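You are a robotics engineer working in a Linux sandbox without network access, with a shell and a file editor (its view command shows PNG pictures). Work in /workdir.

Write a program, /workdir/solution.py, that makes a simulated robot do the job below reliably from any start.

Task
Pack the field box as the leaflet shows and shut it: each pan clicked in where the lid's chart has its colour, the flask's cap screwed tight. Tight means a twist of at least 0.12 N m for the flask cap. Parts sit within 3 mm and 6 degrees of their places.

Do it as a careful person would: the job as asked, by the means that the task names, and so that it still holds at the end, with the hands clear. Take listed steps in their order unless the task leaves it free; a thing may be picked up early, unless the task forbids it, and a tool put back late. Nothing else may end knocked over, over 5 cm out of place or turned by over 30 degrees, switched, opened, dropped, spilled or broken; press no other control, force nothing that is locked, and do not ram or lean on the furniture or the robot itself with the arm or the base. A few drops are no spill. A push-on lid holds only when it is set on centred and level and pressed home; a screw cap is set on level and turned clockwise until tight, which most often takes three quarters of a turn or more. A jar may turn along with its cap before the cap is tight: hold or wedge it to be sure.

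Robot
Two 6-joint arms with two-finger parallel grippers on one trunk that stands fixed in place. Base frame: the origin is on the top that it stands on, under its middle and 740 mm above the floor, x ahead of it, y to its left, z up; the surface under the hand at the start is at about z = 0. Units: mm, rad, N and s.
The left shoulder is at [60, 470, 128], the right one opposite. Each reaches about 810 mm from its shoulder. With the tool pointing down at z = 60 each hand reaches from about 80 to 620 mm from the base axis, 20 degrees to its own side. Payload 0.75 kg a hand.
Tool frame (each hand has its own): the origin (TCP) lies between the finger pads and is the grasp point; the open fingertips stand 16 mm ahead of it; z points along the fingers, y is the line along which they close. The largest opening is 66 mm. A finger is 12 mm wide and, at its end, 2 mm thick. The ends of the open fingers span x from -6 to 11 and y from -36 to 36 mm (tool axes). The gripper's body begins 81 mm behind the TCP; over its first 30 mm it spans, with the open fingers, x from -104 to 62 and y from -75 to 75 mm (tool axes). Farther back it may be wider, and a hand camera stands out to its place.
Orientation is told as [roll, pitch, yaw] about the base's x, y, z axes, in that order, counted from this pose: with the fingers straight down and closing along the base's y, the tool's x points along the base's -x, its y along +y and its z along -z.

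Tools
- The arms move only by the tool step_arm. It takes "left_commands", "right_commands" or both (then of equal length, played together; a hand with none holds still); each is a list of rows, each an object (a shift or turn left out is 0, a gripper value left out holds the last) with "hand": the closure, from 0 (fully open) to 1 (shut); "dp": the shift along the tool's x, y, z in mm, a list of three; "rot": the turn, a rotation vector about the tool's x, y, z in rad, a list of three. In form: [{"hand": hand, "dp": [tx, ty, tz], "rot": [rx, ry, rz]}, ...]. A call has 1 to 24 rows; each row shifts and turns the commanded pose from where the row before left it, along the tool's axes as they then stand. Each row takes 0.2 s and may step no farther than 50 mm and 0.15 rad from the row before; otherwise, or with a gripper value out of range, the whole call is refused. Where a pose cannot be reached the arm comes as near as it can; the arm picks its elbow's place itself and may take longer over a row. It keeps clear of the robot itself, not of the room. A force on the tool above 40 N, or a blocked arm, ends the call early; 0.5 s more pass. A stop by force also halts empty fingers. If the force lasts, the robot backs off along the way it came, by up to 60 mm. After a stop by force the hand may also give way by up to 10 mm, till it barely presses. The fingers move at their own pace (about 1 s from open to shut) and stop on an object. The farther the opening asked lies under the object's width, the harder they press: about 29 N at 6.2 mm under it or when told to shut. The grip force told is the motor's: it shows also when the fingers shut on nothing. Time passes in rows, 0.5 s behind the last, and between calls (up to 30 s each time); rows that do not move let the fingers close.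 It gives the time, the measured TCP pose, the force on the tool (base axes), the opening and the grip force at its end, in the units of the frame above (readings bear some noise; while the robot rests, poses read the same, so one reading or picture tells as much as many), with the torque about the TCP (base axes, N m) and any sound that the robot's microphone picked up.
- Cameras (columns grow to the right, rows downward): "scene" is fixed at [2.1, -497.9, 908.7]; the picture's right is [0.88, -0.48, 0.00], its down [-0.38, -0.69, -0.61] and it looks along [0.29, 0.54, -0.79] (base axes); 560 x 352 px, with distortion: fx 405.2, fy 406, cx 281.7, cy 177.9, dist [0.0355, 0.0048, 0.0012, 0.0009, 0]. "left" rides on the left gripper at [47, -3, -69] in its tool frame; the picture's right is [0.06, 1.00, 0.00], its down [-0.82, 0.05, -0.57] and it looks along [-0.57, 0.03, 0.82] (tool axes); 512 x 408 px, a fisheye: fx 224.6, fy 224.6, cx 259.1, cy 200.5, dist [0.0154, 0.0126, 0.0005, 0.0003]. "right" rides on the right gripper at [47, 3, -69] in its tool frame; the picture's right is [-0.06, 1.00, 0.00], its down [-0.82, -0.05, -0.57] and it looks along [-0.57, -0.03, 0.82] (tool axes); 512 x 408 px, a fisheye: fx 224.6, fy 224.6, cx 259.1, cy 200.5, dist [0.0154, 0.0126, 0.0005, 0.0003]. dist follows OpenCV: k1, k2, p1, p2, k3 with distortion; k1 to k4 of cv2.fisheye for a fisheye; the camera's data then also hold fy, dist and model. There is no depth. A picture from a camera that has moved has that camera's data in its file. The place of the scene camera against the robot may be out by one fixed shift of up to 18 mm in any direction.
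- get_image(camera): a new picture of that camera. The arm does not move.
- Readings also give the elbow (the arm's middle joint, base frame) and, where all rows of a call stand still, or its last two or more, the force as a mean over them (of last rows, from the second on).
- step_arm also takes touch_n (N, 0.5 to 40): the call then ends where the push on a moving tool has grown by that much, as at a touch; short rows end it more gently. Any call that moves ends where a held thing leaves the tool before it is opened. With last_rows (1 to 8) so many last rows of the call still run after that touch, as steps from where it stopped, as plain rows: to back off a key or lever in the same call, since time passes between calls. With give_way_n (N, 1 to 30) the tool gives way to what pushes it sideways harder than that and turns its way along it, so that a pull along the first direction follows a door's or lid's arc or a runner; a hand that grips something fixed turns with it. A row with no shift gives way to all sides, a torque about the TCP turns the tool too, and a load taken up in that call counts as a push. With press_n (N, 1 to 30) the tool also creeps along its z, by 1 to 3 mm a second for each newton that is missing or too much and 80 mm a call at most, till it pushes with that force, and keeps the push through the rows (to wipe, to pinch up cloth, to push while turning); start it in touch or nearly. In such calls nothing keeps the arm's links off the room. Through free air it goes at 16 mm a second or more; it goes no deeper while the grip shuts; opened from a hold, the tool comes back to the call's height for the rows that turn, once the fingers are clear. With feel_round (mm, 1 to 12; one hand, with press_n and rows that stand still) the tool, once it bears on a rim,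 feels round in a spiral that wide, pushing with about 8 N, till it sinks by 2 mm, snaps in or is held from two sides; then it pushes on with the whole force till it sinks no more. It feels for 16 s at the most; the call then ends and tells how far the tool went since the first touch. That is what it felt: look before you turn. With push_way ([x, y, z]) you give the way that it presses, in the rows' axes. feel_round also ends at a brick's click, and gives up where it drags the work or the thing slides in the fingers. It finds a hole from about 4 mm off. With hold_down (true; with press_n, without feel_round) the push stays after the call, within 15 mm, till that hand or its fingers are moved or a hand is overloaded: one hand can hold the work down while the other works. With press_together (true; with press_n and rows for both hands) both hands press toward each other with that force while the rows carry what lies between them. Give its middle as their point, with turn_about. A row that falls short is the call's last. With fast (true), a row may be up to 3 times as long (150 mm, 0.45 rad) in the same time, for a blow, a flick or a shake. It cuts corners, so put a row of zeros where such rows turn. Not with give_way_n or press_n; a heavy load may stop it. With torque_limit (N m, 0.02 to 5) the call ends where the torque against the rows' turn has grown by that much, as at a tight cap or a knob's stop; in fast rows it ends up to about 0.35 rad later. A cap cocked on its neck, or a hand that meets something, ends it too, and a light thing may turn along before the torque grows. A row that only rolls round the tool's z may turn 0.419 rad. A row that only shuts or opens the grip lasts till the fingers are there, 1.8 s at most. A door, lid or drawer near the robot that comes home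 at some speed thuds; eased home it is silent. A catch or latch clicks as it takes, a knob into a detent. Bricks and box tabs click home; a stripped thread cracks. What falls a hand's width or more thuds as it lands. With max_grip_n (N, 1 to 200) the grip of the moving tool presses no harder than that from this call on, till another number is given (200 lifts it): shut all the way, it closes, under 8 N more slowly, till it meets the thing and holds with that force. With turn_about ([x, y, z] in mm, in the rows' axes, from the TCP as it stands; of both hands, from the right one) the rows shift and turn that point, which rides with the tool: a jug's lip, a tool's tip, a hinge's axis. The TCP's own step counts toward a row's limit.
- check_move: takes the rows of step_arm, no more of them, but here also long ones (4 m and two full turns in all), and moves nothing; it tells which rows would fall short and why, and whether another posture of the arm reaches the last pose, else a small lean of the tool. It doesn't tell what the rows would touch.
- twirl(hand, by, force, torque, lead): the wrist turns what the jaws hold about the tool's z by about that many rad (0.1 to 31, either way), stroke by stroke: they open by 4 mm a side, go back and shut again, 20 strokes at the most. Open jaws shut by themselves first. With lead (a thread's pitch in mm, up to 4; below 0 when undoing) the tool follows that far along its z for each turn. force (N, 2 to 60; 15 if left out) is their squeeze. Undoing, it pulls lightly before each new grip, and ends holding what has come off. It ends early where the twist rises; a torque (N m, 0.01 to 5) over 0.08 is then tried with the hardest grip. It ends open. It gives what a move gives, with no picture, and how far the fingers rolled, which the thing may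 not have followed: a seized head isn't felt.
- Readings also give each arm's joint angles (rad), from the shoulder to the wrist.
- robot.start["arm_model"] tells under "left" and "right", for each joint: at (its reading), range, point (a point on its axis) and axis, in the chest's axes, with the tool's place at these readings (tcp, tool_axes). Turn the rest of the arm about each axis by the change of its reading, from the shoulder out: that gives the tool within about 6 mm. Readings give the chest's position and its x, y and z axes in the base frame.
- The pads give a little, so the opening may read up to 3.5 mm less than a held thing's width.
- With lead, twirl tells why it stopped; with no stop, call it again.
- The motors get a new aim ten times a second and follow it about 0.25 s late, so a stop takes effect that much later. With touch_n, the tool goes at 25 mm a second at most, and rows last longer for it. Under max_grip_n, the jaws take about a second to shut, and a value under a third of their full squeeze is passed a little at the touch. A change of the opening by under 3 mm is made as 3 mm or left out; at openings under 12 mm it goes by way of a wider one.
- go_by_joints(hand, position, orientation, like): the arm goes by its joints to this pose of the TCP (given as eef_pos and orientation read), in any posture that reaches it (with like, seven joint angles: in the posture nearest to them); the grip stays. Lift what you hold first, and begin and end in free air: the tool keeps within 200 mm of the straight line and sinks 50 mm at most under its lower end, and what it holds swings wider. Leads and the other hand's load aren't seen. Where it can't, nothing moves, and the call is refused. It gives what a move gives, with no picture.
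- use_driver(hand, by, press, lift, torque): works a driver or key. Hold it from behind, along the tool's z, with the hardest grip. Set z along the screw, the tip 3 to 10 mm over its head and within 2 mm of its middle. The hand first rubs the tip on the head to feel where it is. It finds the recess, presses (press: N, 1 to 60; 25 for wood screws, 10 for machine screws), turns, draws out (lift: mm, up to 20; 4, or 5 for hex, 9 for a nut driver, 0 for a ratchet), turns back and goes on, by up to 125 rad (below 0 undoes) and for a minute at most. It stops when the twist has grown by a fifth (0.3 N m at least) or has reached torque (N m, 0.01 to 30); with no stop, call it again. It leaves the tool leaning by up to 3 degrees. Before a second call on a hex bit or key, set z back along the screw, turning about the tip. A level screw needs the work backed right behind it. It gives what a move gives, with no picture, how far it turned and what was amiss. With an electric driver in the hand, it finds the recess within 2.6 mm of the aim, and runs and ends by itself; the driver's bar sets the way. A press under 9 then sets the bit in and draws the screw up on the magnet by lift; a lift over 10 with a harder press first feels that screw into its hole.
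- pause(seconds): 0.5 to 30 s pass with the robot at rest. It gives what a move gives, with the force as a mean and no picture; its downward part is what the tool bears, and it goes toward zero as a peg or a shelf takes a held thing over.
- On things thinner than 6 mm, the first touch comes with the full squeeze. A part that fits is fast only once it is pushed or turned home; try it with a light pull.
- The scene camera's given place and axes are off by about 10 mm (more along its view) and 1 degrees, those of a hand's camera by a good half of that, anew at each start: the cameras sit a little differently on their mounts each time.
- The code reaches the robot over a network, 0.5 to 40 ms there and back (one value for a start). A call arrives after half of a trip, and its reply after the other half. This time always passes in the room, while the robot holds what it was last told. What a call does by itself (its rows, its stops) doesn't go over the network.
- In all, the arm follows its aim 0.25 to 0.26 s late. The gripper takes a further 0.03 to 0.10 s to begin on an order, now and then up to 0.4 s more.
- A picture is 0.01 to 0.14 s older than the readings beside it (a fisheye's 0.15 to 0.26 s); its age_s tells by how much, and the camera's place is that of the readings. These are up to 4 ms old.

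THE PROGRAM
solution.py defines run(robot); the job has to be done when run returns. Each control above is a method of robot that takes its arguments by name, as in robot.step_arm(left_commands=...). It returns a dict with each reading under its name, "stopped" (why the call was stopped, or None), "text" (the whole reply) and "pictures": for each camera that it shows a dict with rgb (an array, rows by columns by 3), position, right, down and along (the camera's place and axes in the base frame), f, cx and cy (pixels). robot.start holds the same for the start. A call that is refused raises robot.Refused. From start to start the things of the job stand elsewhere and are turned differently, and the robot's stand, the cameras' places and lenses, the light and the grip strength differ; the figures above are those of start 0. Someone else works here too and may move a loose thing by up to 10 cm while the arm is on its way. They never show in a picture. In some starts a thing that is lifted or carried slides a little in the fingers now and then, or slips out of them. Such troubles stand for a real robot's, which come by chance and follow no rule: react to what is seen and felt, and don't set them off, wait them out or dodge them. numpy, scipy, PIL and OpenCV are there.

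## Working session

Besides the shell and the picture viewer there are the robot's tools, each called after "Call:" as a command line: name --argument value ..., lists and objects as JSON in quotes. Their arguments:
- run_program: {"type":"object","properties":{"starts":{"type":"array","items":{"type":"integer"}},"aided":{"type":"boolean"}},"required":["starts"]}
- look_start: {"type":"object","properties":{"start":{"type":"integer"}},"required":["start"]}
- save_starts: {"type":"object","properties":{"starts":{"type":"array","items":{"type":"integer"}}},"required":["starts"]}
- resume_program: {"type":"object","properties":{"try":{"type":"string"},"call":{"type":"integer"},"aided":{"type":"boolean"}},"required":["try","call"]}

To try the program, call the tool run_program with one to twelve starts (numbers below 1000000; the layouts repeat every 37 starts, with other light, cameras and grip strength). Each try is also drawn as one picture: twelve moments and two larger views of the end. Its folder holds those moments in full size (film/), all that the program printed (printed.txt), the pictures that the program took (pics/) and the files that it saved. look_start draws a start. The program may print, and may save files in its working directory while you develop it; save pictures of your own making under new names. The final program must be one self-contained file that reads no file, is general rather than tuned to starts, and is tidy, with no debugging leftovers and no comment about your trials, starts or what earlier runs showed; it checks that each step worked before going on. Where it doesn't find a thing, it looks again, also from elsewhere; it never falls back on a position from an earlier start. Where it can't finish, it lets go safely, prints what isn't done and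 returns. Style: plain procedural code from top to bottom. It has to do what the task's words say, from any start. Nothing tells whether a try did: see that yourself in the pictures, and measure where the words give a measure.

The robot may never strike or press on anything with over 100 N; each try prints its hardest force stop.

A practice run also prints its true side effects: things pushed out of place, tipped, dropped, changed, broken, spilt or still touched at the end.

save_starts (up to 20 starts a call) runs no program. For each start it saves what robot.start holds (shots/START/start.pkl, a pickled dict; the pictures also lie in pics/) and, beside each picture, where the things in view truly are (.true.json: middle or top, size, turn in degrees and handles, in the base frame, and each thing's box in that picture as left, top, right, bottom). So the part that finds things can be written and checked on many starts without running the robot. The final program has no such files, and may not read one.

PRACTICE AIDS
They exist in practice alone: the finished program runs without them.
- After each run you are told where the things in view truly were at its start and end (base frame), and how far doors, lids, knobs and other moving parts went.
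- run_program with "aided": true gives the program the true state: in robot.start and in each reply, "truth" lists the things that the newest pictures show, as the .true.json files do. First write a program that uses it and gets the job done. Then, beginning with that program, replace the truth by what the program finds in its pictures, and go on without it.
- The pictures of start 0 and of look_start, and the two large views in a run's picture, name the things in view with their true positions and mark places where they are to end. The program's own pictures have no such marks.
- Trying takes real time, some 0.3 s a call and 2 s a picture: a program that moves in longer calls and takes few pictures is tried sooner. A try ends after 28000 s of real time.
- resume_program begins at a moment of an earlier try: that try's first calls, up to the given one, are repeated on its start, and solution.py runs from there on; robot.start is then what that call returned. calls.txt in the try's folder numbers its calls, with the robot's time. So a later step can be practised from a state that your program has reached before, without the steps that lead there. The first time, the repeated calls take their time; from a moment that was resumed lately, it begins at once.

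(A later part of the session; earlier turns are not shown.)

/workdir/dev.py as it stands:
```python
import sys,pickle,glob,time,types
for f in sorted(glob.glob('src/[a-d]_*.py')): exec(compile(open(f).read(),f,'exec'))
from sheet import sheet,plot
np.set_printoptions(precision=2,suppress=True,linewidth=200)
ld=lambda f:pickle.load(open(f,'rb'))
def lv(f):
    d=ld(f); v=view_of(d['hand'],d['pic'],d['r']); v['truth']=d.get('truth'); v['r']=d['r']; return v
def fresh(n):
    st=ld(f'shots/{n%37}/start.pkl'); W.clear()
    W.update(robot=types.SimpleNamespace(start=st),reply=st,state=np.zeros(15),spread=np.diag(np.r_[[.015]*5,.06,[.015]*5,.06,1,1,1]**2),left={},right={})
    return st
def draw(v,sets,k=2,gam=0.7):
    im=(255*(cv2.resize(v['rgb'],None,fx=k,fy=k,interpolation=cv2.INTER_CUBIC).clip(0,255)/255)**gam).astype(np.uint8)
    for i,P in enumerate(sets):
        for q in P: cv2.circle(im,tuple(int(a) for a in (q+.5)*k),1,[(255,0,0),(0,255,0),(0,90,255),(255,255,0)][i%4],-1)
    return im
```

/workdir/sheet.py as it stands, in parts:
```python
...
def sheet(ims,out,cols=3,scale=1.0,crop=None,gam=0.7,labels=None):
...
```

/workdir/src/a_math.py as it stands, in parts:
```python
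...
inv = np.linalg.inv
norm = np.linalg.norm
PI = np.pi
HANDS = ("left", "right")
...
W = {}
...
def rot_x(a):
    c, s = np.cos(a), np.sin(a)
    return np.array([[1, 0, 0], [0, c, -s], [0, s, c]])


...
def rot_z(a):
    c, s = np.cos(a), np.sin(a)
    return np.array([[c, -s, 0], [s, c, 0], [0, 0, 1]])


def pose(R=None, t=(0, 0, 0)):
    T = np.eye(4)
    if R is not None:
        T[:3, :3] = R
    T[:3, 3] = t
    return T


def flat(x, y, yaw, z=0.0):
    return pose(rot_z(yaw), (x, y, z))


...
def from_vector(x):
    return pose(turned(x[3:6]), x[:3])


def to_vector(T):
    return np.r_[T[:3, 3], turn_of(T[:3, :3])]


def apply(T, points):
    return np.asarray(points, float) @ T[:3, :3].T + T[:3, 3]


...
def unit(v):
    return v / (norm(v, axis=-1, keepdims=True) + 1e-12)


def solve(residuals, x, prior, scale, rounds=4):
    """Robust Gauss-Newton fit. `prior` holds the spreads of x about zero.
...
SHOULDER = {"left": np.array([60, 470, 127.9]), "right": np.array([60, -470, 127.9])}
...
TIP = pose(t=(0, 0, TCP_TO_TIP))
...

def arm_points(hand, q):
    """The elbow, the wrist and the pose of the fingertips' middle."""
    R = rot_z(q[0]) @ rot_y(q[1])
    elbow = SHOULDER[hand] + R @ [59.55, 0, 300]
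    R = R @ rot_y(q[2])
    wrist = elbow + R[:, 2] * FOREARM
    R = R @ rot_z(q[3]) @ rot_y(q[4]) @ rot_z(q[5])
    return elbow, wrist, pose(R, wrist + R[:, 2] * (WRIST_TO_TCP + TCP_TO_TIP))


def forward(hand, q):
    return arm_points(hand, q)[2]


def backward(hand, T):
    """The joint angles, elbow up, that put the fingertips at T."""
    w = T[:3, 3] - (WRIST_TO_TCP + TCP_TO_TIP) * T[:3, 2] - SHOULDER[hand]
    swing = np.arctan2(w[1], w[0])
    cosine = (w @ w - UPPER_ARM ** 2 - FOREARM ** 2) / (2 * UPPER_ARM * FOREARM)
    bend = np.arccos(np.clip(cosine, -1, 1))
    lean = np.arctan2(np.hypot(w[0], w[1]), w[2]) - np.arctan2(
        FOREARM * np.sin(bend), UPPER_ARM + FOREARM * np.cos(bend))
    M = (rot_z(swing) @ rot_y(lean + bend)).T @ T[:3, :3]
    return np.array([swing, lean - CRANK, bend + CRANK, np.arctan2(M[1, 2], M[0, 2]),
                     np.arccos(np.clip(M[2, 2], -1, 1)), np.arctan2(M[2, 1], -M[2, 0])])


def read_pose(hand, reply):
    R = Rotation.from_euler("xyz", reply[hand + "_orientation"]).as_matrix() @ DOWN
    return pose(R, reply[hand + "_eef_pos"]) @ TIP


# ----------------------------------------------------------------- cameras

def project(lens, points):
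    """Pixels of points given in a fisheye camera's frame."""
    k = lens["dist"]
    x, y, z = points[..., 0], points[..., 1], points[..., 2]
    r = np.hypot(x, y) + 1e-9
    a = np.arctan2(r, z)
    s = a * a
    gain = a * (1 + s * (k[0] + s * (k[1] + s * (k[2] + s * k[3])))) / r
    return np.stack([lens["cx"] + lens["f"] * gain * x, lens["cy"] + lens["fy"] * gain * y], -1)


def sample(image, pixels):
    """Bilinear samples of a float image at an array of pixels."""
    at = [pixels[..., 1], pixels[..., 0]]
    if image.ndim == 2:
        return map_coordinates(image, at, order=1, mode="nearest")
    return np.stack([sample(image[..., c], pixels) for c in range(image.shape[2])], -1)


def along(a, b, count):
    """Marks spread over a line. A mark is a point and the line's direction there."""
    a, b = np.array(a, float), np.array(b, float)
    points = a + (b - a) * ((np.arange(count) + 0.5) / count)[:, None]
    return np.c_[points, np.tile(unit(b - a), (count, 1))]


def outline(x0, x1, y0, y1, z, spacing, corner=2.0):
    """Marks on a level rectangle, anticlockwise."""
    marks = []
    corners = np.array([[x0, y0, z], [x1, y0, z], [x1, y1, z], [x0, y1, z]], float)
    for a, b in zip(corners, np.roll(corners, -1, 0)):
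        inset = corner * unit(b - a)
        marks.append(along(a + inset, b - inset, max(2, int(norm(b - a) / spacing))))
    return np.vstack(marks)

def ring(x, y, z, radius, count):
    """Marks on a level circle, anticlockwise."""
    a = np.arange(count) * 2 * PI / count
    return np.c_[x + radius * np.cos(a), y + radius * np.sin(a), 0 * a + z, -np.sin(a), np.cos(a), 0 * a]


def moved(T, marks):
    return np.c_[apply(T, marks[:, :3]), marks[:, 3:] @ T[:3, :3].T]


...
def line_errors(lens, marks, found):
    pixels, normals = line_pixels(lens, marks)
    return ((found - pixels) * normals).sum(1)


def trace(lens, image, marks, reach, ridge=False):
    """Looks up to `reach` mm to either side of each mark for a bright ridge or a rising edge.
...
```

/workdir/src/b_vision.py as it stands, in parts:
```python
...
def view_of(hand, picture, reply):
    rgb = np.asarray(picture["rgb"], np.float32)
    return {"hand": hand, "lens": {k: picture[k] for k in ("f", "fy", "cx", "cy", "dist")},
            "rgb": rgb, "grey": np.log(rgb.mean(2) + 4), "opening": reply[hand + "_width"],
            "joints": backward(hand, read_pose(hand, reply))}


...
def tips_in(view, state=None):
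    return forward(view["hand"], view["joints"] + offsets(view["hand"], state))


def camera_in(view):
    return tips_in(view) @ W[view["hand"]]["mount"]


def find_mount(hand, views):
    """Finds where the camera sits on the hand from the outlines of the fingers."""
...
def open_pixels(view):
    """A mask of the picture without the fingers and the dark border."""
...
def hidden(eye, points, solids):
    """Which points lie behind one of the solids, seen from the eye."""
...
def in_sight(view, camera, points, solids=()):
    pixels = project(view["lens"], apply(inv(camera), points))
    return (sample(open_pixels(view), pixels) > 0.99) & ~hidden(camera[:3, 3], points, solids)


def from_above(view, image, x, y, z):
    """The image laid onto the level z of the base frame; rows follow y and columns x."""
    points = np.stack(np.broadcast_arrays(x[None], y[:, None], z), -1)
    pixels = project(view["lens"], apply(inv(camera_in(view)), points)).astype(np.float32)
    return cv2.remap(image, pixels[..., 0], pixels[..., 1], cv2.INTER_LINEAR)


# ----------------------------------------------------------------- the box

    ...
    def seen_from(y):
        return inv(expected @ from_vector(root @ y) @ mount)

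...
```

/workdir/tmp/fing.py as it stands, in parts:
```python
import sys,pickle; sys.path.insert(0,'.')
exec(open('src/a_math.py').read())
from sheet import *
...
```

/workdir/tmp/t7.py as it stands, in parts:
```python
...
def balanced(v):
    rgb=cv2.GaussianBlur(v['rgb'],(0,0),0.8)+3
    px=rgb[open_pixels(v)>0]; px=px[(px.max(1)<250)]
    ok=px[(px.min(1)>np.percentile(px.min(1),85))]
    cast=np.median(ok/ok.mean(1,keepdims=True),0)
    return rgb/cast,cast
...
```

View /workdir/tmp/a.png

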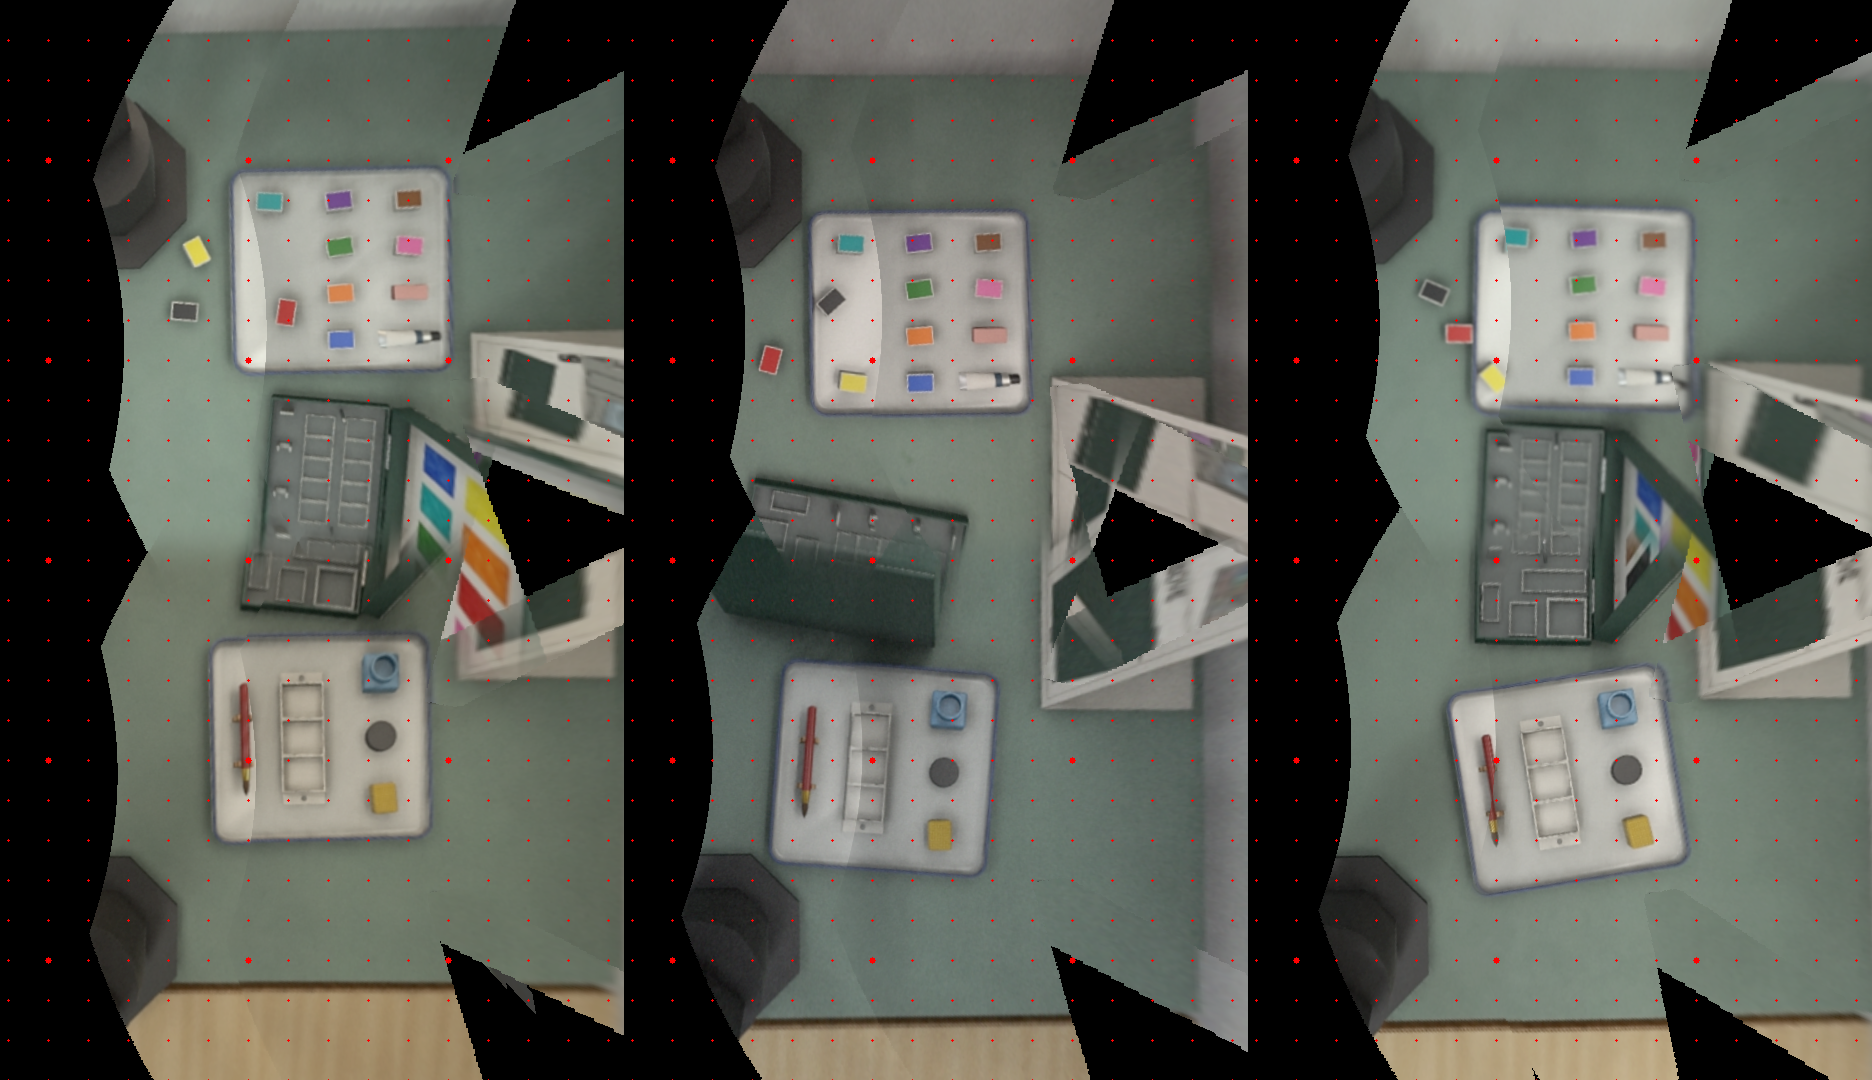

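```bash
cd /workdir
python - <<'E'
s=open('src/a_math.py').read()
s=s.replace('def arm_points(hand, q):','def arm_points(shoulder, q):').replace('elbow = SHOULDER[hand] + R','elbow = shoulder + R')
s=s.replace('''def forward(hand, q):
    return arm_points(hand, q)[2]''','''def forward(shoulder, q):
    return arm_points(shoulder, q)[2]''').replace('def backward(hand, T):','def backward(shoulder, T):').replace('T[:3, 2] - SHOULDER[hand]','T[:3, 2] - shoulder')
s=s.replace('''    return pose(R, reply[hand + "_eef_pos"]) @ TIP
''','''    return pose(R, reply[hand + "_eef_pos"]) @ TIP


def read_joints(hand, reply):
    return backward(SHOULDER[hand], read_pose(hand, reply))


# W["state"] holds what the pictures have taught: for each arm its true joint angles
# minus their readings and the shift of its shoulder, then the box's x, y and yaw.
ARM_SPREAD = [0.025, 0.02, 0.025, 0.05, 0.04, 0.05, 6, 6, 2]


def offsets(hand, state=None):
    return (W["state"] if state is None else state)[9 * HANDS.index(hand):][:6]


def shoulder_of(hand, state=None):
    return SHOULDER[hand] + (W["state"] if state is None else state)[9 * HANDS.index(hand) + 6:][:3]


def box_pose(state=None):
    return flat(*(W["state"] if state is None else state)[18:])


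def pose_at(hand, q):
    return forward(shoulder_of(hand), q)


def joints_for(hand, T):
    return backward(shoulder_of(hand), T)


def joints(hand):
    return read_joints(hand, W["reply"]) + offsets(hand)


def tips(hand):
    return pose_at(hand, joints(hand))
''')
s=s.replace('''def moved(T, marks):''','''def silhouette(points, eye, spacing=3.0):
    """Marks on the outline that a convex body shows to the eye, anticlockwise."""
    axis = unit(points.mean(0) - eye)
    right = unit(np.cross(axis, np.eye(3)[abs(axis).argmin()]))
    seen = (points - eye) @ np.c_[right, np.cross(axis, right), axis]
    hull = points[cv2.convexHull((seen[:, :2] / seen[:, 2:]).astype(np.float32),
                                 clockwise=True, returnPoints=False)[:, 0]]
    sides = np.roll(hull, -1, 0) - hull
    ends = np.cumsum(norm(sides, axis=1))
    way = np.arange(spacing / 2, ends[-1], spacing)
    k = np.searchsorted(ends, way)
    return np.c_[hull[k] + sides[k] - unit(sides[k]) * (ends[k] - way)[:, None], unit(sides[k])]


def moved(T, marks):''')
open('src/a_math.py','w').write(s)
E
cat > src/a_parts.py <<'E'


# -------------------------------------------------------------- the things

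def grid(x0, x1, y0, y1, z0=0, z1=0, spacing=1.0):
    """Points that fill a block."""
    axes = [np.linspace(a, b, int(np.ceil((b - a) / spacing)) + 1) for a, b in ((x0, x1), (y0, y1), (z0, z1))]
    return np.stack(np.meshgrid(*axes), -1).reshape(-1, 3)


def rounded_block(length, width, height, radius):
    ball = unit(grid(-1, 1, -1, 1, -1, 1, 0.7)) * radius
    corners = np.array(list(itertools.product((-1, 1), repeat=3))) * (np.array([length, width, height]) / 2 - radius)
    return (corners[:, None] + ball).reshape(-1, 3) + [0, 0, height / 2]


def rod(sections, z):
    """A round body along x, from (x, radius) sections."""
    return np.vstack([ring(0, 0, x, radius, 24)[:, [2, 0, 1]] + [0, 0, z] for x, radius in sections])


def blob(length, width, x=0.0, gap=2.0):
    """A pattern: points inside a rectangle, and points round it."""
    around = grid(-length / 2 - gap - 5, length / 2 + gap + 5, -width / 2 - gap - 5, width / 2 + gap + 5)
    around = around[(abs(around[:, :2]) > [length / 2 + gap, width / 2 + gap]).any(1)]
    return grid(1 - length / 2, length / 2 - 1, 1 - width / 2, width / 2 - 1) + [x, 0, 0], around + [x, 0, 0]


def lines(marks):
    """A pattern of thin lines."""
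    return np.vstack([marks[:, :3] + k * marks[:, 3:] for k in range(-4, 5)]), np.zeros((0, 3))


def rib_marks():
    """The middle lines of the ribs round the box's sockets."""
    marks = []
    edges = np.array([-113.87, -87.8, -60.8, -33.8, -6.8, 19.27])
    for near, far in ((20.56, 55.65), (-29.8, 5.34)):
        marks += [along((x, near + 3, 7), (x, far - 3, 7), 4) for x in edges]
        marks += [along((a + 3, y, 7), (b - 3, y, 7), 3) for a, b in zip(edges, edges[1:]) for y in (near, far)]
    for socket in ((41.8, 68.1, -15.4, 63.5, 8.5), (83, 123.3, -30.5, 1.8, 8.5),
                   (61.8, 106, -67.3, -45.4, 8.3), (80, 126.8, 16.8, 63.6, 11)):
        marks.append(outline(*socket, 8, 3))
    return np.vstack(marks)


RIBS = rib_marks()
WELLS = np.vstack([outline(-67.2, 67.2, -25.2, 25.2, 11, 6, 3)]
                  + [along((x, -22, 11), (x, 22, 11), 8) for x in (-22.7, 22.7)])
FLOOR, TRAY_FLOOR, LID_OPEN = 3.5, 4.0, np.radians(108)
TRAY_HALF = np.array([134, 124])
PAN_SOCKETS = [flat(-101.3 + 27 * i, y, PI / 2, FLOOR) for y in (38.1, -12.2) for i in range(5)]
CHART = np.array([[-90 + 44.5 * i, y, 25] for y in (-100, -48) for i in range(5)])

# A colour is a hue in degrees with the ranges of its saturation and of its brightness against white.
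BLACK = (None, (0, 0.3), (0, 0.52))
PAINTS = {"lemon": (55, (0.3, 1), (0.7, 9)), "tangerine": (20, (0.45, 1), (0.88, 9)),
          "vermilion": (0, (0.46, 1), (0.6, 9)), "opera": (-30, (0.25, 1), (0.6, 9)),
          "mauve": (-89, (0.28, 1), (0.3, 9)), "azure": (-132, (0.35, 1), (0.4, 9)),
          "lagoon": (-177, (0.42, 1), (0.4, 9)), "leaf green": (116, (0.33, 1), (0.3, 9)),
          "earth brown": (19, (0.25, 1), (0.25, 0.88)), "black": BLACK}
TRAY_RIM = (-135, (0.15, 1), (0.15, 1.1))

# size: length, width, height.  turns: in how many ways round it is the same.
# colour, pattern, level: what it is searched by, and at what height.
# shapes: convex bodies of that colour, whose outlines are fitted.
# grips: (axis along which the fingers close, place along x, opening, cost).
# hold: the height of the fingertips above its bottom.  squeeze: the grip force.
# seat: its place in the box.  entry: how far above its seat it meets the box.
PARTS = {name + " pan": dict(
    size=(32, 22, 13), turns=2, colour=colour, pattern=blob(29, 19), level=13,
    shapes=[grid(-14.5, 14.5, -9.5, 9.5, 13, 13, 99)], grips=[(0, 0, 32, 0), (1, 0, 22, 3)],
    hold=6.0, squeeze=200, seat=None, entry=3.5) for name, colour in PAINTS.items()}
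PANS = list(PARTS)
PARTS.update({
    "flask": dict(
        size=(42, 42, 27), turns=4, colour=(-152, (0.25, 0.6), (0.2, 9)), pattern=blob(42, 42, gap=5), level=13,
        shapes=[rounded_block(42, 42, 15, 2)], grips=[(0, 0, 42, 0), (1, 0, 42, 0)],
        hold=7.5, squeeze=200, seat=flat(103.4, 40.2, 0, FLOOR), entry=7.5),
    "cap": dict(
        size=(35, 35, 12), turns=12, colour=BLACK, pattern=blob(30, 30, gap=6), level=8,
        shapes=[np.vstack([ring(0, 0, z, 17.4, 48)[:, :3] for z in (0, 12)])], grips=[(0, 0, 35, 0)],
        hold=4.0, squeeze=200, seat=flat(103.4, 40.2, 0, FLOOR + 21), entry=6.0),
    "sponge": dict(
        size=(36, 28, 22), turns=2, colour=(45, (0.3, 1), (0.3, 9)), pattern=blob(36, 28, gap=6), level=13,
        shapes=[rounded_block(36, 28, 22, 3)], grips=[(0, 0, 36, 0), (1, 0, 28, 0)],
        hold=9.0, squeeze=8, seat=flat(103.15, -14.35, 0, FLOOR), entry=5.0),
    "tube": dict(
        size=(72, 22, 16), turns=1, colour=(None, (0, 0.6), (0, 0.55)), level=11,
        pattern=(np.vstack([grid(26, 35, -4, 4), grid(5, 12, -6, 6)]),
                 np.vstack([grid(-26, 1, -7, 7), grid(15, 22, -5, 5), grid(24, 38, 9, 12), grid(24, 38, -12, -9)])),
        shapes=[rod([(25, 5.5), (36, 5.5)], 8)], grips=[(1, -3, 18, 0)],
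        hold=4.5, squeeze=12, seat=flat(54.95, 24.05, PI / 2, FLOOR), entry=5.0),
    "brush": dict(
        size=(135, 11, 11), turns=1, colour=(1, (0.35, 1), (0.2, 9)), pattern=blob(104, 10, -15.5), level=14,
        shapes=[rod([(-67.5, 5.3), (36, 5.0)], 5.5)], grips=[(1, 0, 11, 0), (1, -50, 11, 1), (1, 12, 11, 0.3)],
        hold=1.5, squeeze=200, seat=flat(-46.5, -54.5, 0, 9.7), entry=6.0),
    "eraser": dict(
        size=(40, 18, 16), turns=2, colour=(4, (0.18, 0.45), (0.4, 9)), pattern=blob(40, 18, gap=5), level=10,
        shapes=[rounded_block(40, 18, 16, 1.5)], grips=[(0, 0, 40, 0), (1, 0, 18, 0)],
        hold=7.0, squeeze=15, seat=flat(83.9, -56.35, 0, FLOOR), entry=5.0),
    "insert": dict(
        size=(162, 52, 11), turns=2, colour=None, pattern=lines(WELLS), level=11,
        shapes=[], grips=[(1, 0, 52, 0), (1, 22, 52, 0.5), (1, -22, 52, 0.5)],
        hold=3.0, squeeze=200, seat=flat(-47.3, 12.55, 0, FLOOR + 13.5), entry=14.0),
})


def solid(name, T, x0, x1, y0, y1, z0, z1):
    low, high = np.array([x0, y0, z0], float), np.array([x1, y1, z1], float)
    return name, T @ pose(t=(low + high) / 2), (high - low) / 2


def part_solids(name, T, grown=0.0):
    x, y, z = np.array(PARTS[name]["size"]) / [2, 2, 1] + grown
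    if name == "flask":
        return [solid(name, T, -x, x, -y, y, 0, z - 12), solid(name, T, -14, 14, -14, 14, 0, z)]
    return [solid(name, T, -x, x, -y, y, 0, z)]


def lid_pose(angle):
    """The lid's frame: on the hinge, with y and z as the box has them when it is shut."""
    return box_pose() @ pose(rot_x(-angle), (0, 74, 13))


def lid_solids():
    T = lid_pose(W["lid"])
    return [solid("lid", T, *block) for block in (
        (-133, 133, -147, 0, 24, 28), (-133, 133, -148, -143, 0, 28), (-133, 133, -4, 0, 0, 28),
        (-134, -130, -147, 0, 0, 28), (130, 134, -147, 0, 0, 28), (-20, 20, -155, -147, 2, 14))]


def place_of(name):
    """Where a part was last seen. Parts in the box are kept in the box's frame."""
    return box_pose() @ W["boxed"][name] if name in W["boxed"] else W["loose"].get(name)
E
cat > tmp/mkb.py <<'E'
s=open('src/b_vision.py').read()
s=s[:s.index('# ----------------------------------------------------------------- the box')]
s=s.replace('"joints": backward(hand, read_pose(hand, reply))}','"joints": read_joints(hand, reply)}')
s=s.replace('''    return forward(view["hand"], view["joints"] + offsets(view["hand"], state))''','''    hand = view["hand"]
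    return forward(shoulder_of(hand, state), view["joints"] + offsets(hand, state))''')
s=s[:s.index('def from_above')]
s+='''def balanced(view):
    """The picture without its colour cast."""
    if "balanced" not in view:
        pixels = cv2.blur(view["rgb"], (3, 3))[open_pixels(view) > 0] + 3
        pixels = pixels[pixels.max(1) < 252]
        pixels = pixels[pixels.min(1) >= np.percentile(pixels.min(1), 90)]
        view["balanced"] = (view["rgb"] + 3) / np.median(pixels / pixels.mean(1, keepdims=True), 0)
    return view["balanced"]


def hue_axis(hue):
    return np.cos(np.radians(hue - np.array([0, 120, 240], np.float32))) / 1.5


def likeness(rgb, white, colour):
    """How well each pixel has a colour, from 0 to 1."""
    hue, saturations, values = colour
    top = rgb.max(-1) + 1e-3
    result = 1
    for measure, (low, high) in ((1 - rgb.min(-1) / top, saturations), (top / white, values)):
        result = result * np.clip(0.5 + np.minimum(measure - low if low else 1, high - measure) / 0.08, 0, 1)
    if hue is not None:
        off = np.arctan2(rgb @ hue_axis(hue + 90), rgb @ hue_axis(hue))
        result = result * np.clip(2 - abs(off) / 0.12, 0, 1)
    return result


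def contrast_image(view, colour):
    """An image that is darker on things of this colour than round them."""
    rgb = balanced(view)
    weights = np.full(3, 1 / 3) if colour[0] is None else -hue_axis(colour[0])
    return rgb @ weights.astype(np.float32) / np.percentile(rgb[::4, ::4], 85)


# --------------------------------------------------------------- searching

MAP_STEP = 1.25


def map_of(view, centre, reach, level):
    """The picture laid onto a level plane round a point, as a map whose rows follow y."""
    x, y = (c + np.arange(-reach, reach, MAP_STEP) for c in centre[:2])
    points = np.stack(np.broadcast_arrays(x[None], y[:, None], level), -1)
    camera = camera_in(view)
    pixels = project(view["lens"], apply(inv(camera), points)).astype(np.float32)
    rgb, seen = (cv2.remap(image, pixels, None, cv2.INTER_LINEAR) for image in (balanced(view), open_pixels(view)))
    seen = (seen > 0.99) & (norm(points[..., :2] - camera[:2, 3], axis=-1) < 1.5 * camera[2, 3])
    if W["lid"] is not None:
        lid = solid("lid", lid_pose(W["lid"]), -136, 136, -151, 3, -3, 31)
        coarse = points[::2, ::2]
        behind = hidden(camera[:3, 3], coarse.reshape(-1, 3), [lid]).reshape(coarse.shape[:2])
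        seen &= ~behind.repeat(2, 0).repeat(2, 1)[:len(y), :len(x)]
    rgb = cv2.GaussianBlur(rgb, (0, 0), 0.7)
    white = cv2.blur(cv2.dilate(rgb.min(2) * seen, np.ones((45, 45))), (11, 11))
    white = np.maximum(white, 0.75 * np.percentile(balanced(view)[::4, ::4].min(2), 97))
    return {"x": x, "y": y, "rgb": rgb, "white": white, "seen": seen}


def ridges_in(plan):
    """Thin bright lines on a plain ground, from -1 to 1."""
    grey, rgb = np.log(plan["rgb"].mean(2) + 1), cv2.GaussianBlur(plan["rgb"], (0, 0), 2)
    ridges = cv2.GaussianBlur(grey, (0, 0), 0.9) - cv2.GaussianBlur(grey, (0, 0), 3)
    return np.clip(ridges / 0.03, -1, 1) * (rgb.max(2) < 1.2 * rgb.min(2))


def search(plan, image, pattern, yaws):
    """The best score of a pattern on a map, and its x, y and yaw there."""
    image = (image * plan["seen"]).astype(np.float32)
    half = int(norm(np.vstack(pattern)[:, :2], axis=1).max() / MAP_STEP) + 2
    best = (-1, 0, 0, 0)
    for yaw in yaws:
        kernel = np.zeros((2 * half + 1,) * 2, np.float32)
        for points, sign in zip(pattern, (1, -1)):
            cells = np.round(points @ rot_z(yaw).T / MAP_STEP).astype(int) + half
            np.add.at(kernel, (cells[:, 1], cells[:, 0]), sign / max(len(points), 1))
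        _, score, _, (i, j) = cv2.minMaxLoc(cv2.filter2D(image, -1, kernel, borderType=cv2.BORDER_CONSTANT))
        best = max(best, (score, plan["x"][i], plan["y"][j], yaw))
    return best


def search_box(view, centre, reach, yaws):
    """Sets the box to where the pattern of its ribs matches the picture best."""
    plan = map_of(view, centre, reach, 7)
    W["state"][18:] = search(plan, ridges_in(plan), lines(RIBS), yaws)[1:]
    W["spread"][18:] = W["spread"][:, 18:] = 0
    W["spread"][18:, 18:] = np.diag([30, 30, 0.15]) ** 2


def search_tray(view, centre):
    plan = map_of(view, centre, 270, 12)
    rim = cv2.GaussianBlur(likeness(plan["rgb"], plan["white"], TRAY_RIM), (0, 0), 1.5)
    x, y = TRAY_HALF
    pattern = lines(outline(-x, x, -y, y, 0, 8, 15))[0], lines(outline(8 - x, x - 8, 8 - y, y - 8, 0, 8, 15))[0]
    return search(plan, rim, pattern, np.radians(np.arange(-90, 90, 1.5)))


def support(point):
    """The height of the table or tray at a point."""
    return TRAY_FLOOR * any((abs(apply(inv(T), point)[:2]) < TRAY_HALF).all() for T in W["trays"])


def search_part(plan, name):
    """The score and pose of the best match of a part on a map."""
    part = PARTS[name]
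    image = ridges_in(plan) if part["colour"] is None else likeness(plan["rgb"], plan["white"], part["colour"])
    step = min(0.17, 5 / part["size"][0])
    score, x, y, yaw = search(plan, image, part["pattern"], np.arange(0, 2 * PI / part["turns"], step))
    return score, flat(x, y, yaw, support([x, y, 0]) + (8.5 if name == "brush" else 0))


# ----------------------------------------------------------------- fitting

def part_features(view, name, eye):
    """Groups of (marks, image, is a ridge) that a part shows to an eye in its own frame."""
    part = PARTS[name]
    if name == "insert":
        return [(WELLS, view["grey"], True)]
    image = contrast_image(view, part["colour"])
    return [(silhouette(points, eye), image, False) for points in part["shapes"]]


def fit(lens, groups, seen_from, reaches):
    """Fits a pose with six standard normal parameters to the lines in a picture.

    Returns the parameters, their information, and how many marks were met.
    """
    def errors(y):
        T = seen_from(y)
        return np.concatenate([line_errors(lens, moved(T, marks), found)[contrast > 0.02]
                               for (marks, _, _), (found, contrast) in zip(groups, traced)])

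    y, info = np.zeros(6), np.zeros((6, 6))
    for reach in reaches:
        traced = [trace(lens, image, moved(seen_from(y), marks), reach, ridge) for marks, image, ridge in groups]
        y, info = solve(errors, y, np.ones(6), reach / 2.5)
    middle = apply(seen_from(y), np.vstack([g[0] for g in groups])[:, :3].mean(0))
    return y, info, (abs(errors(y)) < max(0.5, 0.5 * lens["f"] / norm(middle))).sum()


def in_view(view, T, groups, solids):
    """The groups, in a frame at T, without the marks that are hidden."""
    groups = [(marks[in_sight(view, camera_in(view), apply(T, marks[:, :3]), solids)], image, ridge)
              for marks, image, ridge in groups]
    return [g for g in groups if len(g[0])]


def fit_part(view, name, T, spread, reaches=(5, 3, 1.5)):
    """Fits a part near the pose T. Returns its pose and the share of its marks that were met."""
    camera, share = camera_in(view), 0
    middle = pose(t=(0, 0, PARTS[name]["size"][2] / 2))
    for _ in range(2):
        groups = part_features(view, name, apply(inv(T), camera[:3, 3]))
        total = sum(len(g[0]) for g in groups)
        groups = in_view(view, T, groups, lid_solids())
        if not groups:
            return T, 0
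        start = inv(camera) @ T @ middle
        y, _, met = fit(view["lens"], groups, lambda y: start @ from_vector(y * spread) @ inv(middle), reaches)
        result = T @ middle @ from_vector(y * spread) @ inv(middle)
        T, reaches = result, reaches[1:]
        share = met / max(sum(len(g[0]) for g in groups), 0.4 * total)
    return T, share


def box_features(view):
    """The ribs and the packed pans that should be in sight, in the box's frame."""
    box, held = box_pose(), W[view["hand"]]["held"]
    solids = lid_solids() + (part_solids(held[0], tips_in(view) @ held[1], 3) if held else [])
    others = {name: part_solids(name, place_of(name), 2.5) for name in W["boxed"]}
    groups = in_view(view, box, [(RIBS, view["grey"], True)], sum(others.values(), solids))
    for name, T in W["boxed"].items():
        if name in PANS:
            eye = apply(inv(box @ T), camera_in(view)[:3, 3])
            paint = [(moved(T, marks[::2]), image, ridge) for marks, image, ridge in part_features(view, name, eye)]
            groups += in_view(view, box, paint, sum((s for n, s in others.items() if n not in PANS), solids))
    return groups


def fit_box(view):
    """Fits the box in a picture, and refines the arm's offsets and the box's place with it.

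    Returns the pose of the fingertips in the box's frame, or None if the fit is poor.
    """
    state, mount = W["state"], W[view["hand"]]["mount"]
    expected = inv(box_pose()) @ tips_in(view)
    slopes = np.stack([to_vector(inv(expected) @ inv(box_pose(state + d)) @ tips_in(view, state + d)) / 1e-5
                       for d in np.eye(len(state)) * 1e-5], 1)
    root = np.linalg.cholesky(slopes @ W["spread"] @ slopes.T + np.diag([1, 1, 0.7, 0.004, 0.004, 0.005]) ** 2)
    groups = box_features(view)
    total = sum(len(g[0]) for g in groups)
    if total < 20:
        return None
    y, info, met = fit(view["lens"], groups, lambda y: inv(expected @ from_vector(root @ y) @ mount), (5, 3, 2, 1.4))
    view["fit"] = (int(met), total, y)
    if met < 0.65 * total:
        return None
    gain = W["spread"] @ slopes.T @ inv(root).T
    W["state"] = state + gain @ y
    W["spread"] = W["spread"] - gain @ (np.eye(6) - inv(np.eye(6) + info / 2)) @ gain.T
    return expected @ from_vector(root @ y)
'''
open('src/b_vision.py','w').write(s)
E
python tmp/mkb.py
sed -i 's/state=np.zeros(15),spread=.*left={},right={})/state=np.zeros(21),spread=np.diag(np.r_[ARM_SPREAD,ARM_SPREAD,1,1,1]**2),left={"held":None},right={"held":None},lid=None,boxed={},loose={},trays=[])/' dev.py
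cat > tmp/t9.py <<'E'
exec(open('dev.py').read())
ims=[]
for s in (0,1,4,9,15,25):
    st=fresh(s); V=[lv(f'runs/010_start{s}/S_{i}.pkl') for i in range(7)]
    find_mount('right',[view_of('right',st['pictures']['right'],st)]+V[:2]); find_mount('left',[view_of('left',st['pictures']['left'],st)]+V[3:5])
    t=time.time(); search_box(V[5],(260,30),290,np.radians(np.arange(0,360,2.5))); W['lid']=LID_OPEN
    for i in (5,6): fit_box(V[i])
    search_box(V[2],W['state'][18:],190,W['state'][20]+np.radians(np.arange(-10,11,2.))); fit_box(V[2]); fit_box(V[5]) 
    print(s,[V[i]['fit'][:2] for i in (5,6,2)],W['state'][18:]*[1,1,57.3],'%.1f'%(time.time()-t))
    for i,c in ((4,(310,330)),(0,(290,-250))):
        t=time.time(); r=search_tray(V[i],c); print('  tray',np.array(r),'%.1f'%(time.time()-t)); W['trays'].append(flat(*r[1:]))
    for i in (0,1,3,4):
        t=time.time(); plan=map_of(V[i],camera_in(V[i])[:3,3]+[40,0,0],220,16); out=[]; P=[]
        for name in PARTS:
            sc,T=search_part(plan,name)
            if sc>0.3:
                T2,sh=fit_part(V[i],name,T,[5,5,2,.01,.01,.2]); out.append('%s %.2f/%.2f'%(name[:5],sc,sh)); c=inv(camera_in(V[i]))@T2
                if sc>.5: P.append(np.vstack([project(V[i]['lens'],apply(c,g[0][:,:3])) for g in part_features(V[i],name,inv(c)[:3,3])]))
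        print('  ',i,' '.join(out),'%.1f'%(time.time()-t)); ims.append(draw(V[i],P,2))
sheet([ims[k] for k in (0,1,2,3,10,11,16,17,19)],'tmp/a.png',3,1,crop=(220,0,820,440),gam=1)
E
python tmp/t9.py
```

```text
Traceback (most recent call last):
  File "/workdir/tmp/t9.py", line 9, in <module>
    print(s,[V[i]['fit'][:2] for i in (5,6,2)],W['state'][18:]*[1,1,57.3],'%.1f'%(time.time()-t))
             ~~~~^^^^^^^
KeyError: 'fit'
```

```bash
cd /workdir; cat > tmp/d.py <<'E'
exec(open('dev.py').read())
s=0;st=fresh(s); V=[lv(f'runs/010_start{s}/S_{i}.pkl') for i in range(7)]
find_mount('left',[view_of('left',st['pictures']['left'],st)]+V[3:5]); print(to_vector(W['left']['mount']))
plan=map_of(V[5],(260,30),290,7); print(plan['seen'].mean()); print(search(plan,ridges_in(plan),lines(RIBS),np.radians(np.arange(0,360,2.5))))
search_box(V[5],(260,30),290,np.radians(np.arange(0,360,2.5))); W['lid']=LID_OPEN
print([len(g[0]) for g in box_features(V[5])]); print(fit_box(V[5]),V[5].get('fit'))
E
python tmp/d.py
```

```text
[ 53.49  -3.7  -90.66  -0.48  -0.46   1.45]
0.6512429399524375
(0.8822510838508606, np.float64(315.0), np.float64(80.0), np.float64(4.625122517784973))
[184]
[[ -0.85  -0.53   0.03  49.4 ]
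 [ -0.52   0.85   0.08 -72.97]
 [ -0.06   0.05  -1.   205.49]
 [  0.     0.     0.     1.  ]] (182, 184, array([ 0.35, -0.25,  0.05, -0.96, -1.46, -0.25]))
```

```bash
cd /workdir; python - <<'E'
s=open('src/b_vision.py').read()
a=s.index('def search_box'); b=s.index('def search_tray')
s=s[:a]+'''def search_box(view, centre, reach, yaws):
    """The x, y and yaw at which the pattern of the box's ribs matches the picture best."""
    plan = map_of(view, centre, reach, 7)
    return search(plan, ridges_in(plan), lines(RIBS), yaws)[1:]


'''+s[b:]
s=s.replace('def fit(lens, groups, seen_from, reaches):','def fit(lens, groups, seen_from, y, reaches):').replace('''    y, info = np.zeros(6), np.zeros((6, 6))
    for reach in reaches:
        traced''','''    for reach in reaches:
        traced''').replace('''lambda y: start @ from_vector(y * spread) @ inv(middle), reaches)''','''lambda y: start @ from_vector(y * spread) @ inv(middle),
                        np.zeros(6), reaches)''')
a=s.index('def fit_box')
s=s[:a]+'''def fit_box(view, guess=None):
    """Fits the box in a picture, and refines the arm's offsets and the box's place with it.

    Returns the pose of the fingertips in the box's frame, or None if the fit is poor.
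    """
    state, mount = W["state"], W[view["hand"]]["mount"]
    expected = inv(box_pose()) @ tips_in(view)
    slopes = np.stack([to_vector(inv(expected) @ inv(box_pose(state + d)) @ tips_in(view, state + d)) / 1e-5
                       for d in np.eye(len(state)) * 1e-5], 1)
    root = np.linalg.cholesky(slopes @ W["spread"] @ slopes.T + np.diag([1, 1, 0.7, 0.004, 0.004, 0.005]) ** 2)
    y = np.zeros(6) if guess is None else inv(root) @ to_vector(inv(expected) @ inv(guess) @ tips_in(view))
    groups = box_features(view)
    total = sum(len(g[0]) for g in groups)
    if total < 20:
        return None
    y, info, met = fit(view["lens"], groups, lambda y: inv(expected @ from_vector(root @ y) @ mount), y, (5, 3, 2, 1.4))
    view["fit"] = (int(met), total, y)
    if met < 0.65 * total:
        return None
    gain = W["spread"] @ slopes.T @ inv(root).T
    W["state"] = state + gain @ y
    W["spread"] = W["spread"] - gain @ (np.eye(6) - inv(np.eye(6) + info / 2)) @ gain.T
    return expected @ from_vector(root @ y)
'''
open('src/b_vision.py','w').write(s)
s=open('tmp/t9.py').read()
s=s.replace("search_box(V[5],(260,30),290,np.radians(np.arange(0,360,2.5))); W['lid']","W['state'][18:]=search_box(V[5],(260,30),290,np.radians(np.arange(0,360,2.5))); W['spread'][18:,18:]=np.diag([30,30,.15])**2; W['lid']")
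s=s.replace("search_box(V[2],W['state'][18:],190,W['state'][20]+np.radians(np.arange(-10,11,2.))); fit_box(V[2]); fit_box(V[5]) ","fit_box(V[2],flat(*search_box(V[2],W['state'][18:],190,W['state'][20]+np.radians(np.arange(-10,11,2.)))))")
open('tmp/t9.py','w').write(s)
E
python tmp/t9.py
```

```text
Traceback (most recent call last):
  File "/workdir/tmp/t9.py", line 9, in <module>
    print(s,[V[i]['fit'][:2] for i in (5,6,2)],W['state'][18:]*[1,1,57.3],'%.1f'%(time.time()-t))
             ~~~~^^^^^^^
KeyError: 'fit'
```

```bash
cd /workdir; cat > tmp/d.py <<'E'
exec(open('dev.py').read())
s=0;st=fresh(s); V=[lv(f'runs/010_start{s}/S_{i}.pkl') for i in range(7)]
find_mount('right',[view_of('right',st['pictures']['right'],st)]+V[:2]);find_mount('left',[view_of('left',st['pictures']['left'],st)]+V[3:5])
W['state'][18:]=search_box(V[5],(260,30),290,np.radians(np.arange(0,360,2.5))); W['spread'][18:,18:]=np.diag([30,30,.15])**2; W['lid']=LID_OPEN
for i in (5,6,2):
    print([len(g[0]) for g in box_features(V[i])],camera_in(V[i])[:3,3],open_pixels(V[i]).mean()); fit_box(V[i]); print(V[i].get('fit'),W['state'])
E
python tmp/d.py; sed -n 5,10p tmp/t9.py
```

```text
[184] [222.48  76.9  296.33] 0.58425725
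(182, 184, array([ 0.35, -0.25,  0.05, -0.96, -1.46, -0.25])) [ -0.     0.    -0.     0.05  -0.05  -0.    -0.93   0.51  -0.38  -0.    -0.    -0.    -0.    -0.    -0.    -0.    -0.    -0.   338.23  67.26   4.64]
[168] [201.29  49.51 288.26] 0.58425725
(155, 168, array([ 0.15,  0.31,  0.37, -0.33, -0.27, -0.1 ])) [ -0.     0.     0.     0.05  -0.05  -0.01  -1.01   0.47  -0.4   -0.    -0.    -0.    -0.    -0.    -0.    -0.    -0.    -0.   340.31  68.27   4.64]
[] [ 574.57 -382.57  166.75] 0.5816818
None [ -0.     0.     0.     0.05  -0.05  -0.01  -1.01   0.47  -0.4   -0.    -0.    -0.    -0.    -0.    -0.    -0.    -0.    -0.   340.31  68.27   4.64]
    find_mount('right',[view_of('right',st['pictures']['right'],st)]+V[:2]); find_mount('left',[view_of('left',st['pictures']['left'],st)]+V[3:5])
    t=time.time(); W['state'][18:]=search_box(V[5],(260,30),290,np.radians(np.arange(0,360,2.5))); W['spread'][18:,18:]=np.diag([30,30,.15])**2; W['lid']=LID_OPEN
    for i in (5,6): fit_box(V[i])
    fit_box(V[2],flat(*search_box(V[2],W['state'][18:],190,W['state'][20]+np.radians(np.arange(-10,11,2.)))))
    print(s,[V[i]['fit'][:2] for i in (5,6,2)],W['state'][18:]*[1,1,57.3],'%.1f'%(time.time()-t))
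    for i,c in ((4,(310,330)),(0,(290,-250))):
```

```bash
cd /workdir; cat >> tmp/d.py <<'E'
print(W['right']['mount'],V[2]['joints'],V[2]['r']['right_eef_pos'],V[2]['hand'],tips_in(V[2]))
E
python tmp/d.py | tail -9; grep -n "shoulder" src/a_math.py | head -20
```

```text
[] [ 574.57 -382.57  166.75] 0.5816818
None [ -0.     0.     0.     0.05  -0.05  -0.01  -1.01   0.47  -0.4   -0.    -0.    -0.    -0.    -0.    -0.    -0.    -0.    -0.   340.31  68.27   4.64]
[[ -0.05  -0.82  -0.57  48.19]
 [  1.    -0.03  -0.03   0.56]
 [  0.01  -0.57   0.82 -86.62]
 [  0.     0.     0.     1.  ]] [ 1.18  0.49  0.87 -0.02  1.77  0.08] [251.5, -18.9, 226.7] right [[  -1.     -0.08   -0.05  617.89]
 [  -0.08    1.     -0.03 -381.57]
 [   0.06   -0.02   -1.     77.6 ]
 [   0.      0.      0.      1.  ]]
129:def arm_points(shoulder, q):
132:    elbow = shoulder + R @ [59.55, 0, 300]
139:def forward(shoulder, q):
140:    return arm_points(shoulder, q)[2]
143:def backward(shoulder, T):
145:    w = T[:3, 3] - (WRIST_TO_TCP + TCP_TO_TIP) * T[:3, 2] - shoulder
166:# minus their readings and the shift of its shoulder, then the box's x, y and yaw.
174:def shoulder_of(hand, state=None):
183:    return forward(shoulder_of(hand), q)
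187:    return backward(shoulder_of(hand), T)
```

```bash
cd /workdir; mv src/c_motion.py tmp/c_motion_old.py; python tmp/t9.py
```

```text
0 [(182, 184), (155, 168), (168, 181)] [334.42  62.89 264.9 ] 2.7
  tray [  0.32 361.25 358.75   0.  ] 2.0
  tray [   0.34  341.25 -223.75    0.03] 1.6
   0 black 0.89/0.28 cap 0.73/0.18 spong 0.34/0.23 tube 0.82/0.26 brush 0.95/0.81 inser 0.66/0.54 5.5
   1 lemon 0.40/0.47 black 0.74/0.25 flask 1.00/0.68 cap 0.98/0.93 spong 0.99/0.68 tube 0.81/0.26 inser 0.83/0.88 6.5
   3 tange 0.96/1.00 vermi 0.93/1.00 opera 0.99/1.00 mauve 0.97/1.00 azure 0.93/1.00 lagoo 0.87/1.00 leaf  0.85/1.00 earth 0.95/1.00 black 0.81/0.56 cap 0.79/0.07 tube 0.91/0.58 erase 1.00/0.83 inser 0.69/0.47 6.4
   4 lemon 1.00/1.00 tange 0.96/1.00 vermi 0.85/1.00 azure 0.98/1.00 lagoo 0.90/1.00 leaf  0.83/1.00 black 0.81/0.69 cap 0.62/0.15 spong 0.36/0.38 tube 0.78/0.37 inser 0.61/0.51 5.9
1 [(180, 182), (169, 184), (173, 178)] [289.91  72.25 185.19] 2.9
  tray [  0.48 296.25 310.     0.  ] 2.1
  tray [   0.48  258.75 -242.5     0.08] 2.1
   0 lemon 0.36/0.66 vermi 0.45/0.16 black 0.75/0.00 flask 0.42/0.37 cap 0.99/1.00 spong 1.00/0.43 tube 0.83/0.37 brush 0.97/0.90 inser 0.68/0.75 7.1
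   1 lemon 0.36/0.50 black 0.77/0.40 flask 0.99/0.94 cap 0.98/1.00 spong 0.99/0.92 tube 0.81/0.21 inser 0.54/0.24 6.8
   3 tange 0.97/1.00 opera 0.99/1.00 mauve 0.97/1.00 azure 0.96/1.00 leaf  0.90/1.00 earth 0.96/1.00 black 0.71/0.41 cap 0.68/0.09 tube 0.90/0.79 erase 1.00/0.94 inser 0.71/0.34 8.0
   4 lemon 1.00/1.00 tange 0.96/1.00 vermi 0.95/1.00 opera 0.99/1.00 mauve 0.94/1.00 azure 0.68/1.00 lagoo 0.91/1.00 leaf  0.82/1.00 earth 0.94/1.00 black 0.90/0.97 cap 0.59/0.14 spong 0.44/0.33 tube 0.82/0.37 erase 1.00/0.94 inser 0.60/0.39 7.5
4 [(182, 184), (176, 181), (180, 181)] [244.13  52.87  18.37] 2.6
  tray [  0.39 293.75 317.5    0.  ] 2.0
  tray [   0.44  287.5  -270.      0.08] 2.1
   0 lemon 0.40/0.50 black 0.71/0.31 flask 0.98/0.75 cap 0.99/1.00 spong 1.00/0.57 tube 0.76/0.11 brush 0.94/0.85 inser 0.79/0.83 5.3
   1 lemon 0.35/0.50 black 0.75/0.16 flask 0.98/0.92 cap 0.96/1.00 spong 0.99/0.48 tube 0.75/0.42 inser 0.68/0.24 4.7
   3 tange 0.97/1.00 opera 0.99/1.00 mauve 0.98/1.00 azure 0.99/1.00 leaf  0.91/1.00 earth 0.94/1.00 black 0.72/0.28 cap 0.75/0.18 tube 0.90/0.58 erase 1.00/0.89 inser 0.63/0.21 4.6
   4 lemon 0.99/1.00 tange 0.74/1.00 vermi 0.94/1.00 opera 0.99/1.00 mauve 0.92/1.00 azure 0.60/1.00 lagoo 0.90/1.00 leaf  0.64/1.00 earth 0.92/1.00 black 0.72/0.78 cap 0.65/0.07 spong 0.39/0.10 tube 0.84/0.42 erase 0.99/0.91 inser 0.59/0.37 4.8
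9 [(180, 182), (125, 137), (176, 184)] [217.11   9.28 170.34] 2.3
  tray [  0.38 301.25 311.25   0.03] 1.8
  tray [   0.55  265.   -261.25   -0.08] 1.8
   0 lemon 0.50/0.50 black 0.73/0.31 flask 0.97/0.69 cap 0.99/0.98 spong 1.00/0.37 tube 0.77/0.21 brush 0.95/0.90 inser 0.73/0.70 5.6
   1 lemon 0.40/0.09 black 0.74/0.19 flask 0.96/0.86 cap 0.97/1.00 spong 0.99/0.75 tube 0.78/0.00 inser 0.57/0.34 5.5
   3 tange 0.98/1.00 opera 0.99/1.00 mauve 0.98/1.00 azure 0.98/1.00 leaf  0.90/1.00 earth 0.96/1.00 black 0.68/0.31 cap 0.48/0.02 tube 0.90/0.63 erase 1.00/0.83 inser 0.61/0.39 5.2
   4 lemon 1.00/1.00 tange 0.92/1.00 vermi 0.95/1.00 opera 0.99/1.00 mauve 0.93/1.00 azure 0.92/1.00 lagoo 0.89/1.00 leaf  0.76/1.00 earth 0.93/1.00 black 0.85/1.00 cap 0.63/0.19 spong 0.39/0.19 tube 0.84/0.37 erase 1.00/0.91 inser 0.64/0.44 4.9
15 [(180, 184), (160, 172), (183, 184)] [311.8   27.74 268.39] 2.3
  tray [  0.31 353.75 311.25   0.  ] 1.3
  tray [   0.39  342.5  -276.25    0.13] 1.3
   0 black 0.92/0.28 flask 0.73/0.32 cap 0.62/0.18 tube 0.86/0.26 brush 0.97/0.88 inser 0.79/0.84 6.2
   1 lemon 0.51/0.16 black 0.73/0.22 flask 0.91/0.97 cap 0.98/0.95 spong 1.00/0.23 tube 0.89/0.32 inser 0.87/0.87 4.3
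   3 tange 0.92/1.00 opera 0.98/1.00 mauve 0.93/1.00 azure 0.91/1.00 lagoo 0.80/0.86 leaf  0.74/1.00 earth 0.88/1.00 black 0.78/0.31 cap 0.67/0.18 tube 0.80/0.37 erase 0.99/0.68 inser 0.61/0.37 4.5
   4 lemon 0.99/1.00 tange 0.87/1.00 vermi 0.85/1.00 mauve 0.90/1.00 azure 0.61/1.00 lagoo 0.81/1.00 leaf  0.68/1.00 black 0.76/0.47 cap 0.83/0.12 spong 0.35/0.26 tube 0.83/0.58 inser 0.68/0.42 4.6
25 [(159, 162), (171, 176), (154, 163)] [298.52 104.09   5.37] 1.9
  tray [  0.35 351.25 366.25   0.05] 1.4
  tray [   0.33  353.75 -212.5     0.  ] 1.3
   0 black 0.79/0.37 cap 0.59/0.07 tube 0.81/0.68 brush 0.92/0.78 erase 0.33/0.28 inser 0.69/0.41 4.3
   1 lemon 0.39/0.50 vermi 0.36/0.53 black 0.74/0.16 flask 0.99/0.84 cap 0.98/1.00 spong 0.99/0.55 tube 0.84/0.32 brush 0.93/0.81 inser 0.73/0.71 4.9
   3 lemon 1.00/1.00 tange 0.97/1.00 vermi 0.95/1.00 opera 0.99/1.00 mauve 0.98/1.00 azure 0.96/1.00 lagoo 0.80/1.00 leaf  0.85/1.00 earth 0.96/1.00 black 0.75/0.34 cap 0.75/0.25 spong 0.34/0.47 tube 0.92/0.58 erase 0.99/0.96 inser 0.56/0.22 6.3
   4 lemon 1.00/1.00 tange 0.95/1.00 vermi 0.90/1.00 mauve 0.33/1.00 azure 0.96/1.00 lagoo 0.70/1.00 leaf  0.83/1.00 black 0.73/0.28 cap 0.78/0.27 spong 0.39/0.25 tube 0.78/0.11 inser 0.58/0.16 4.6
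```

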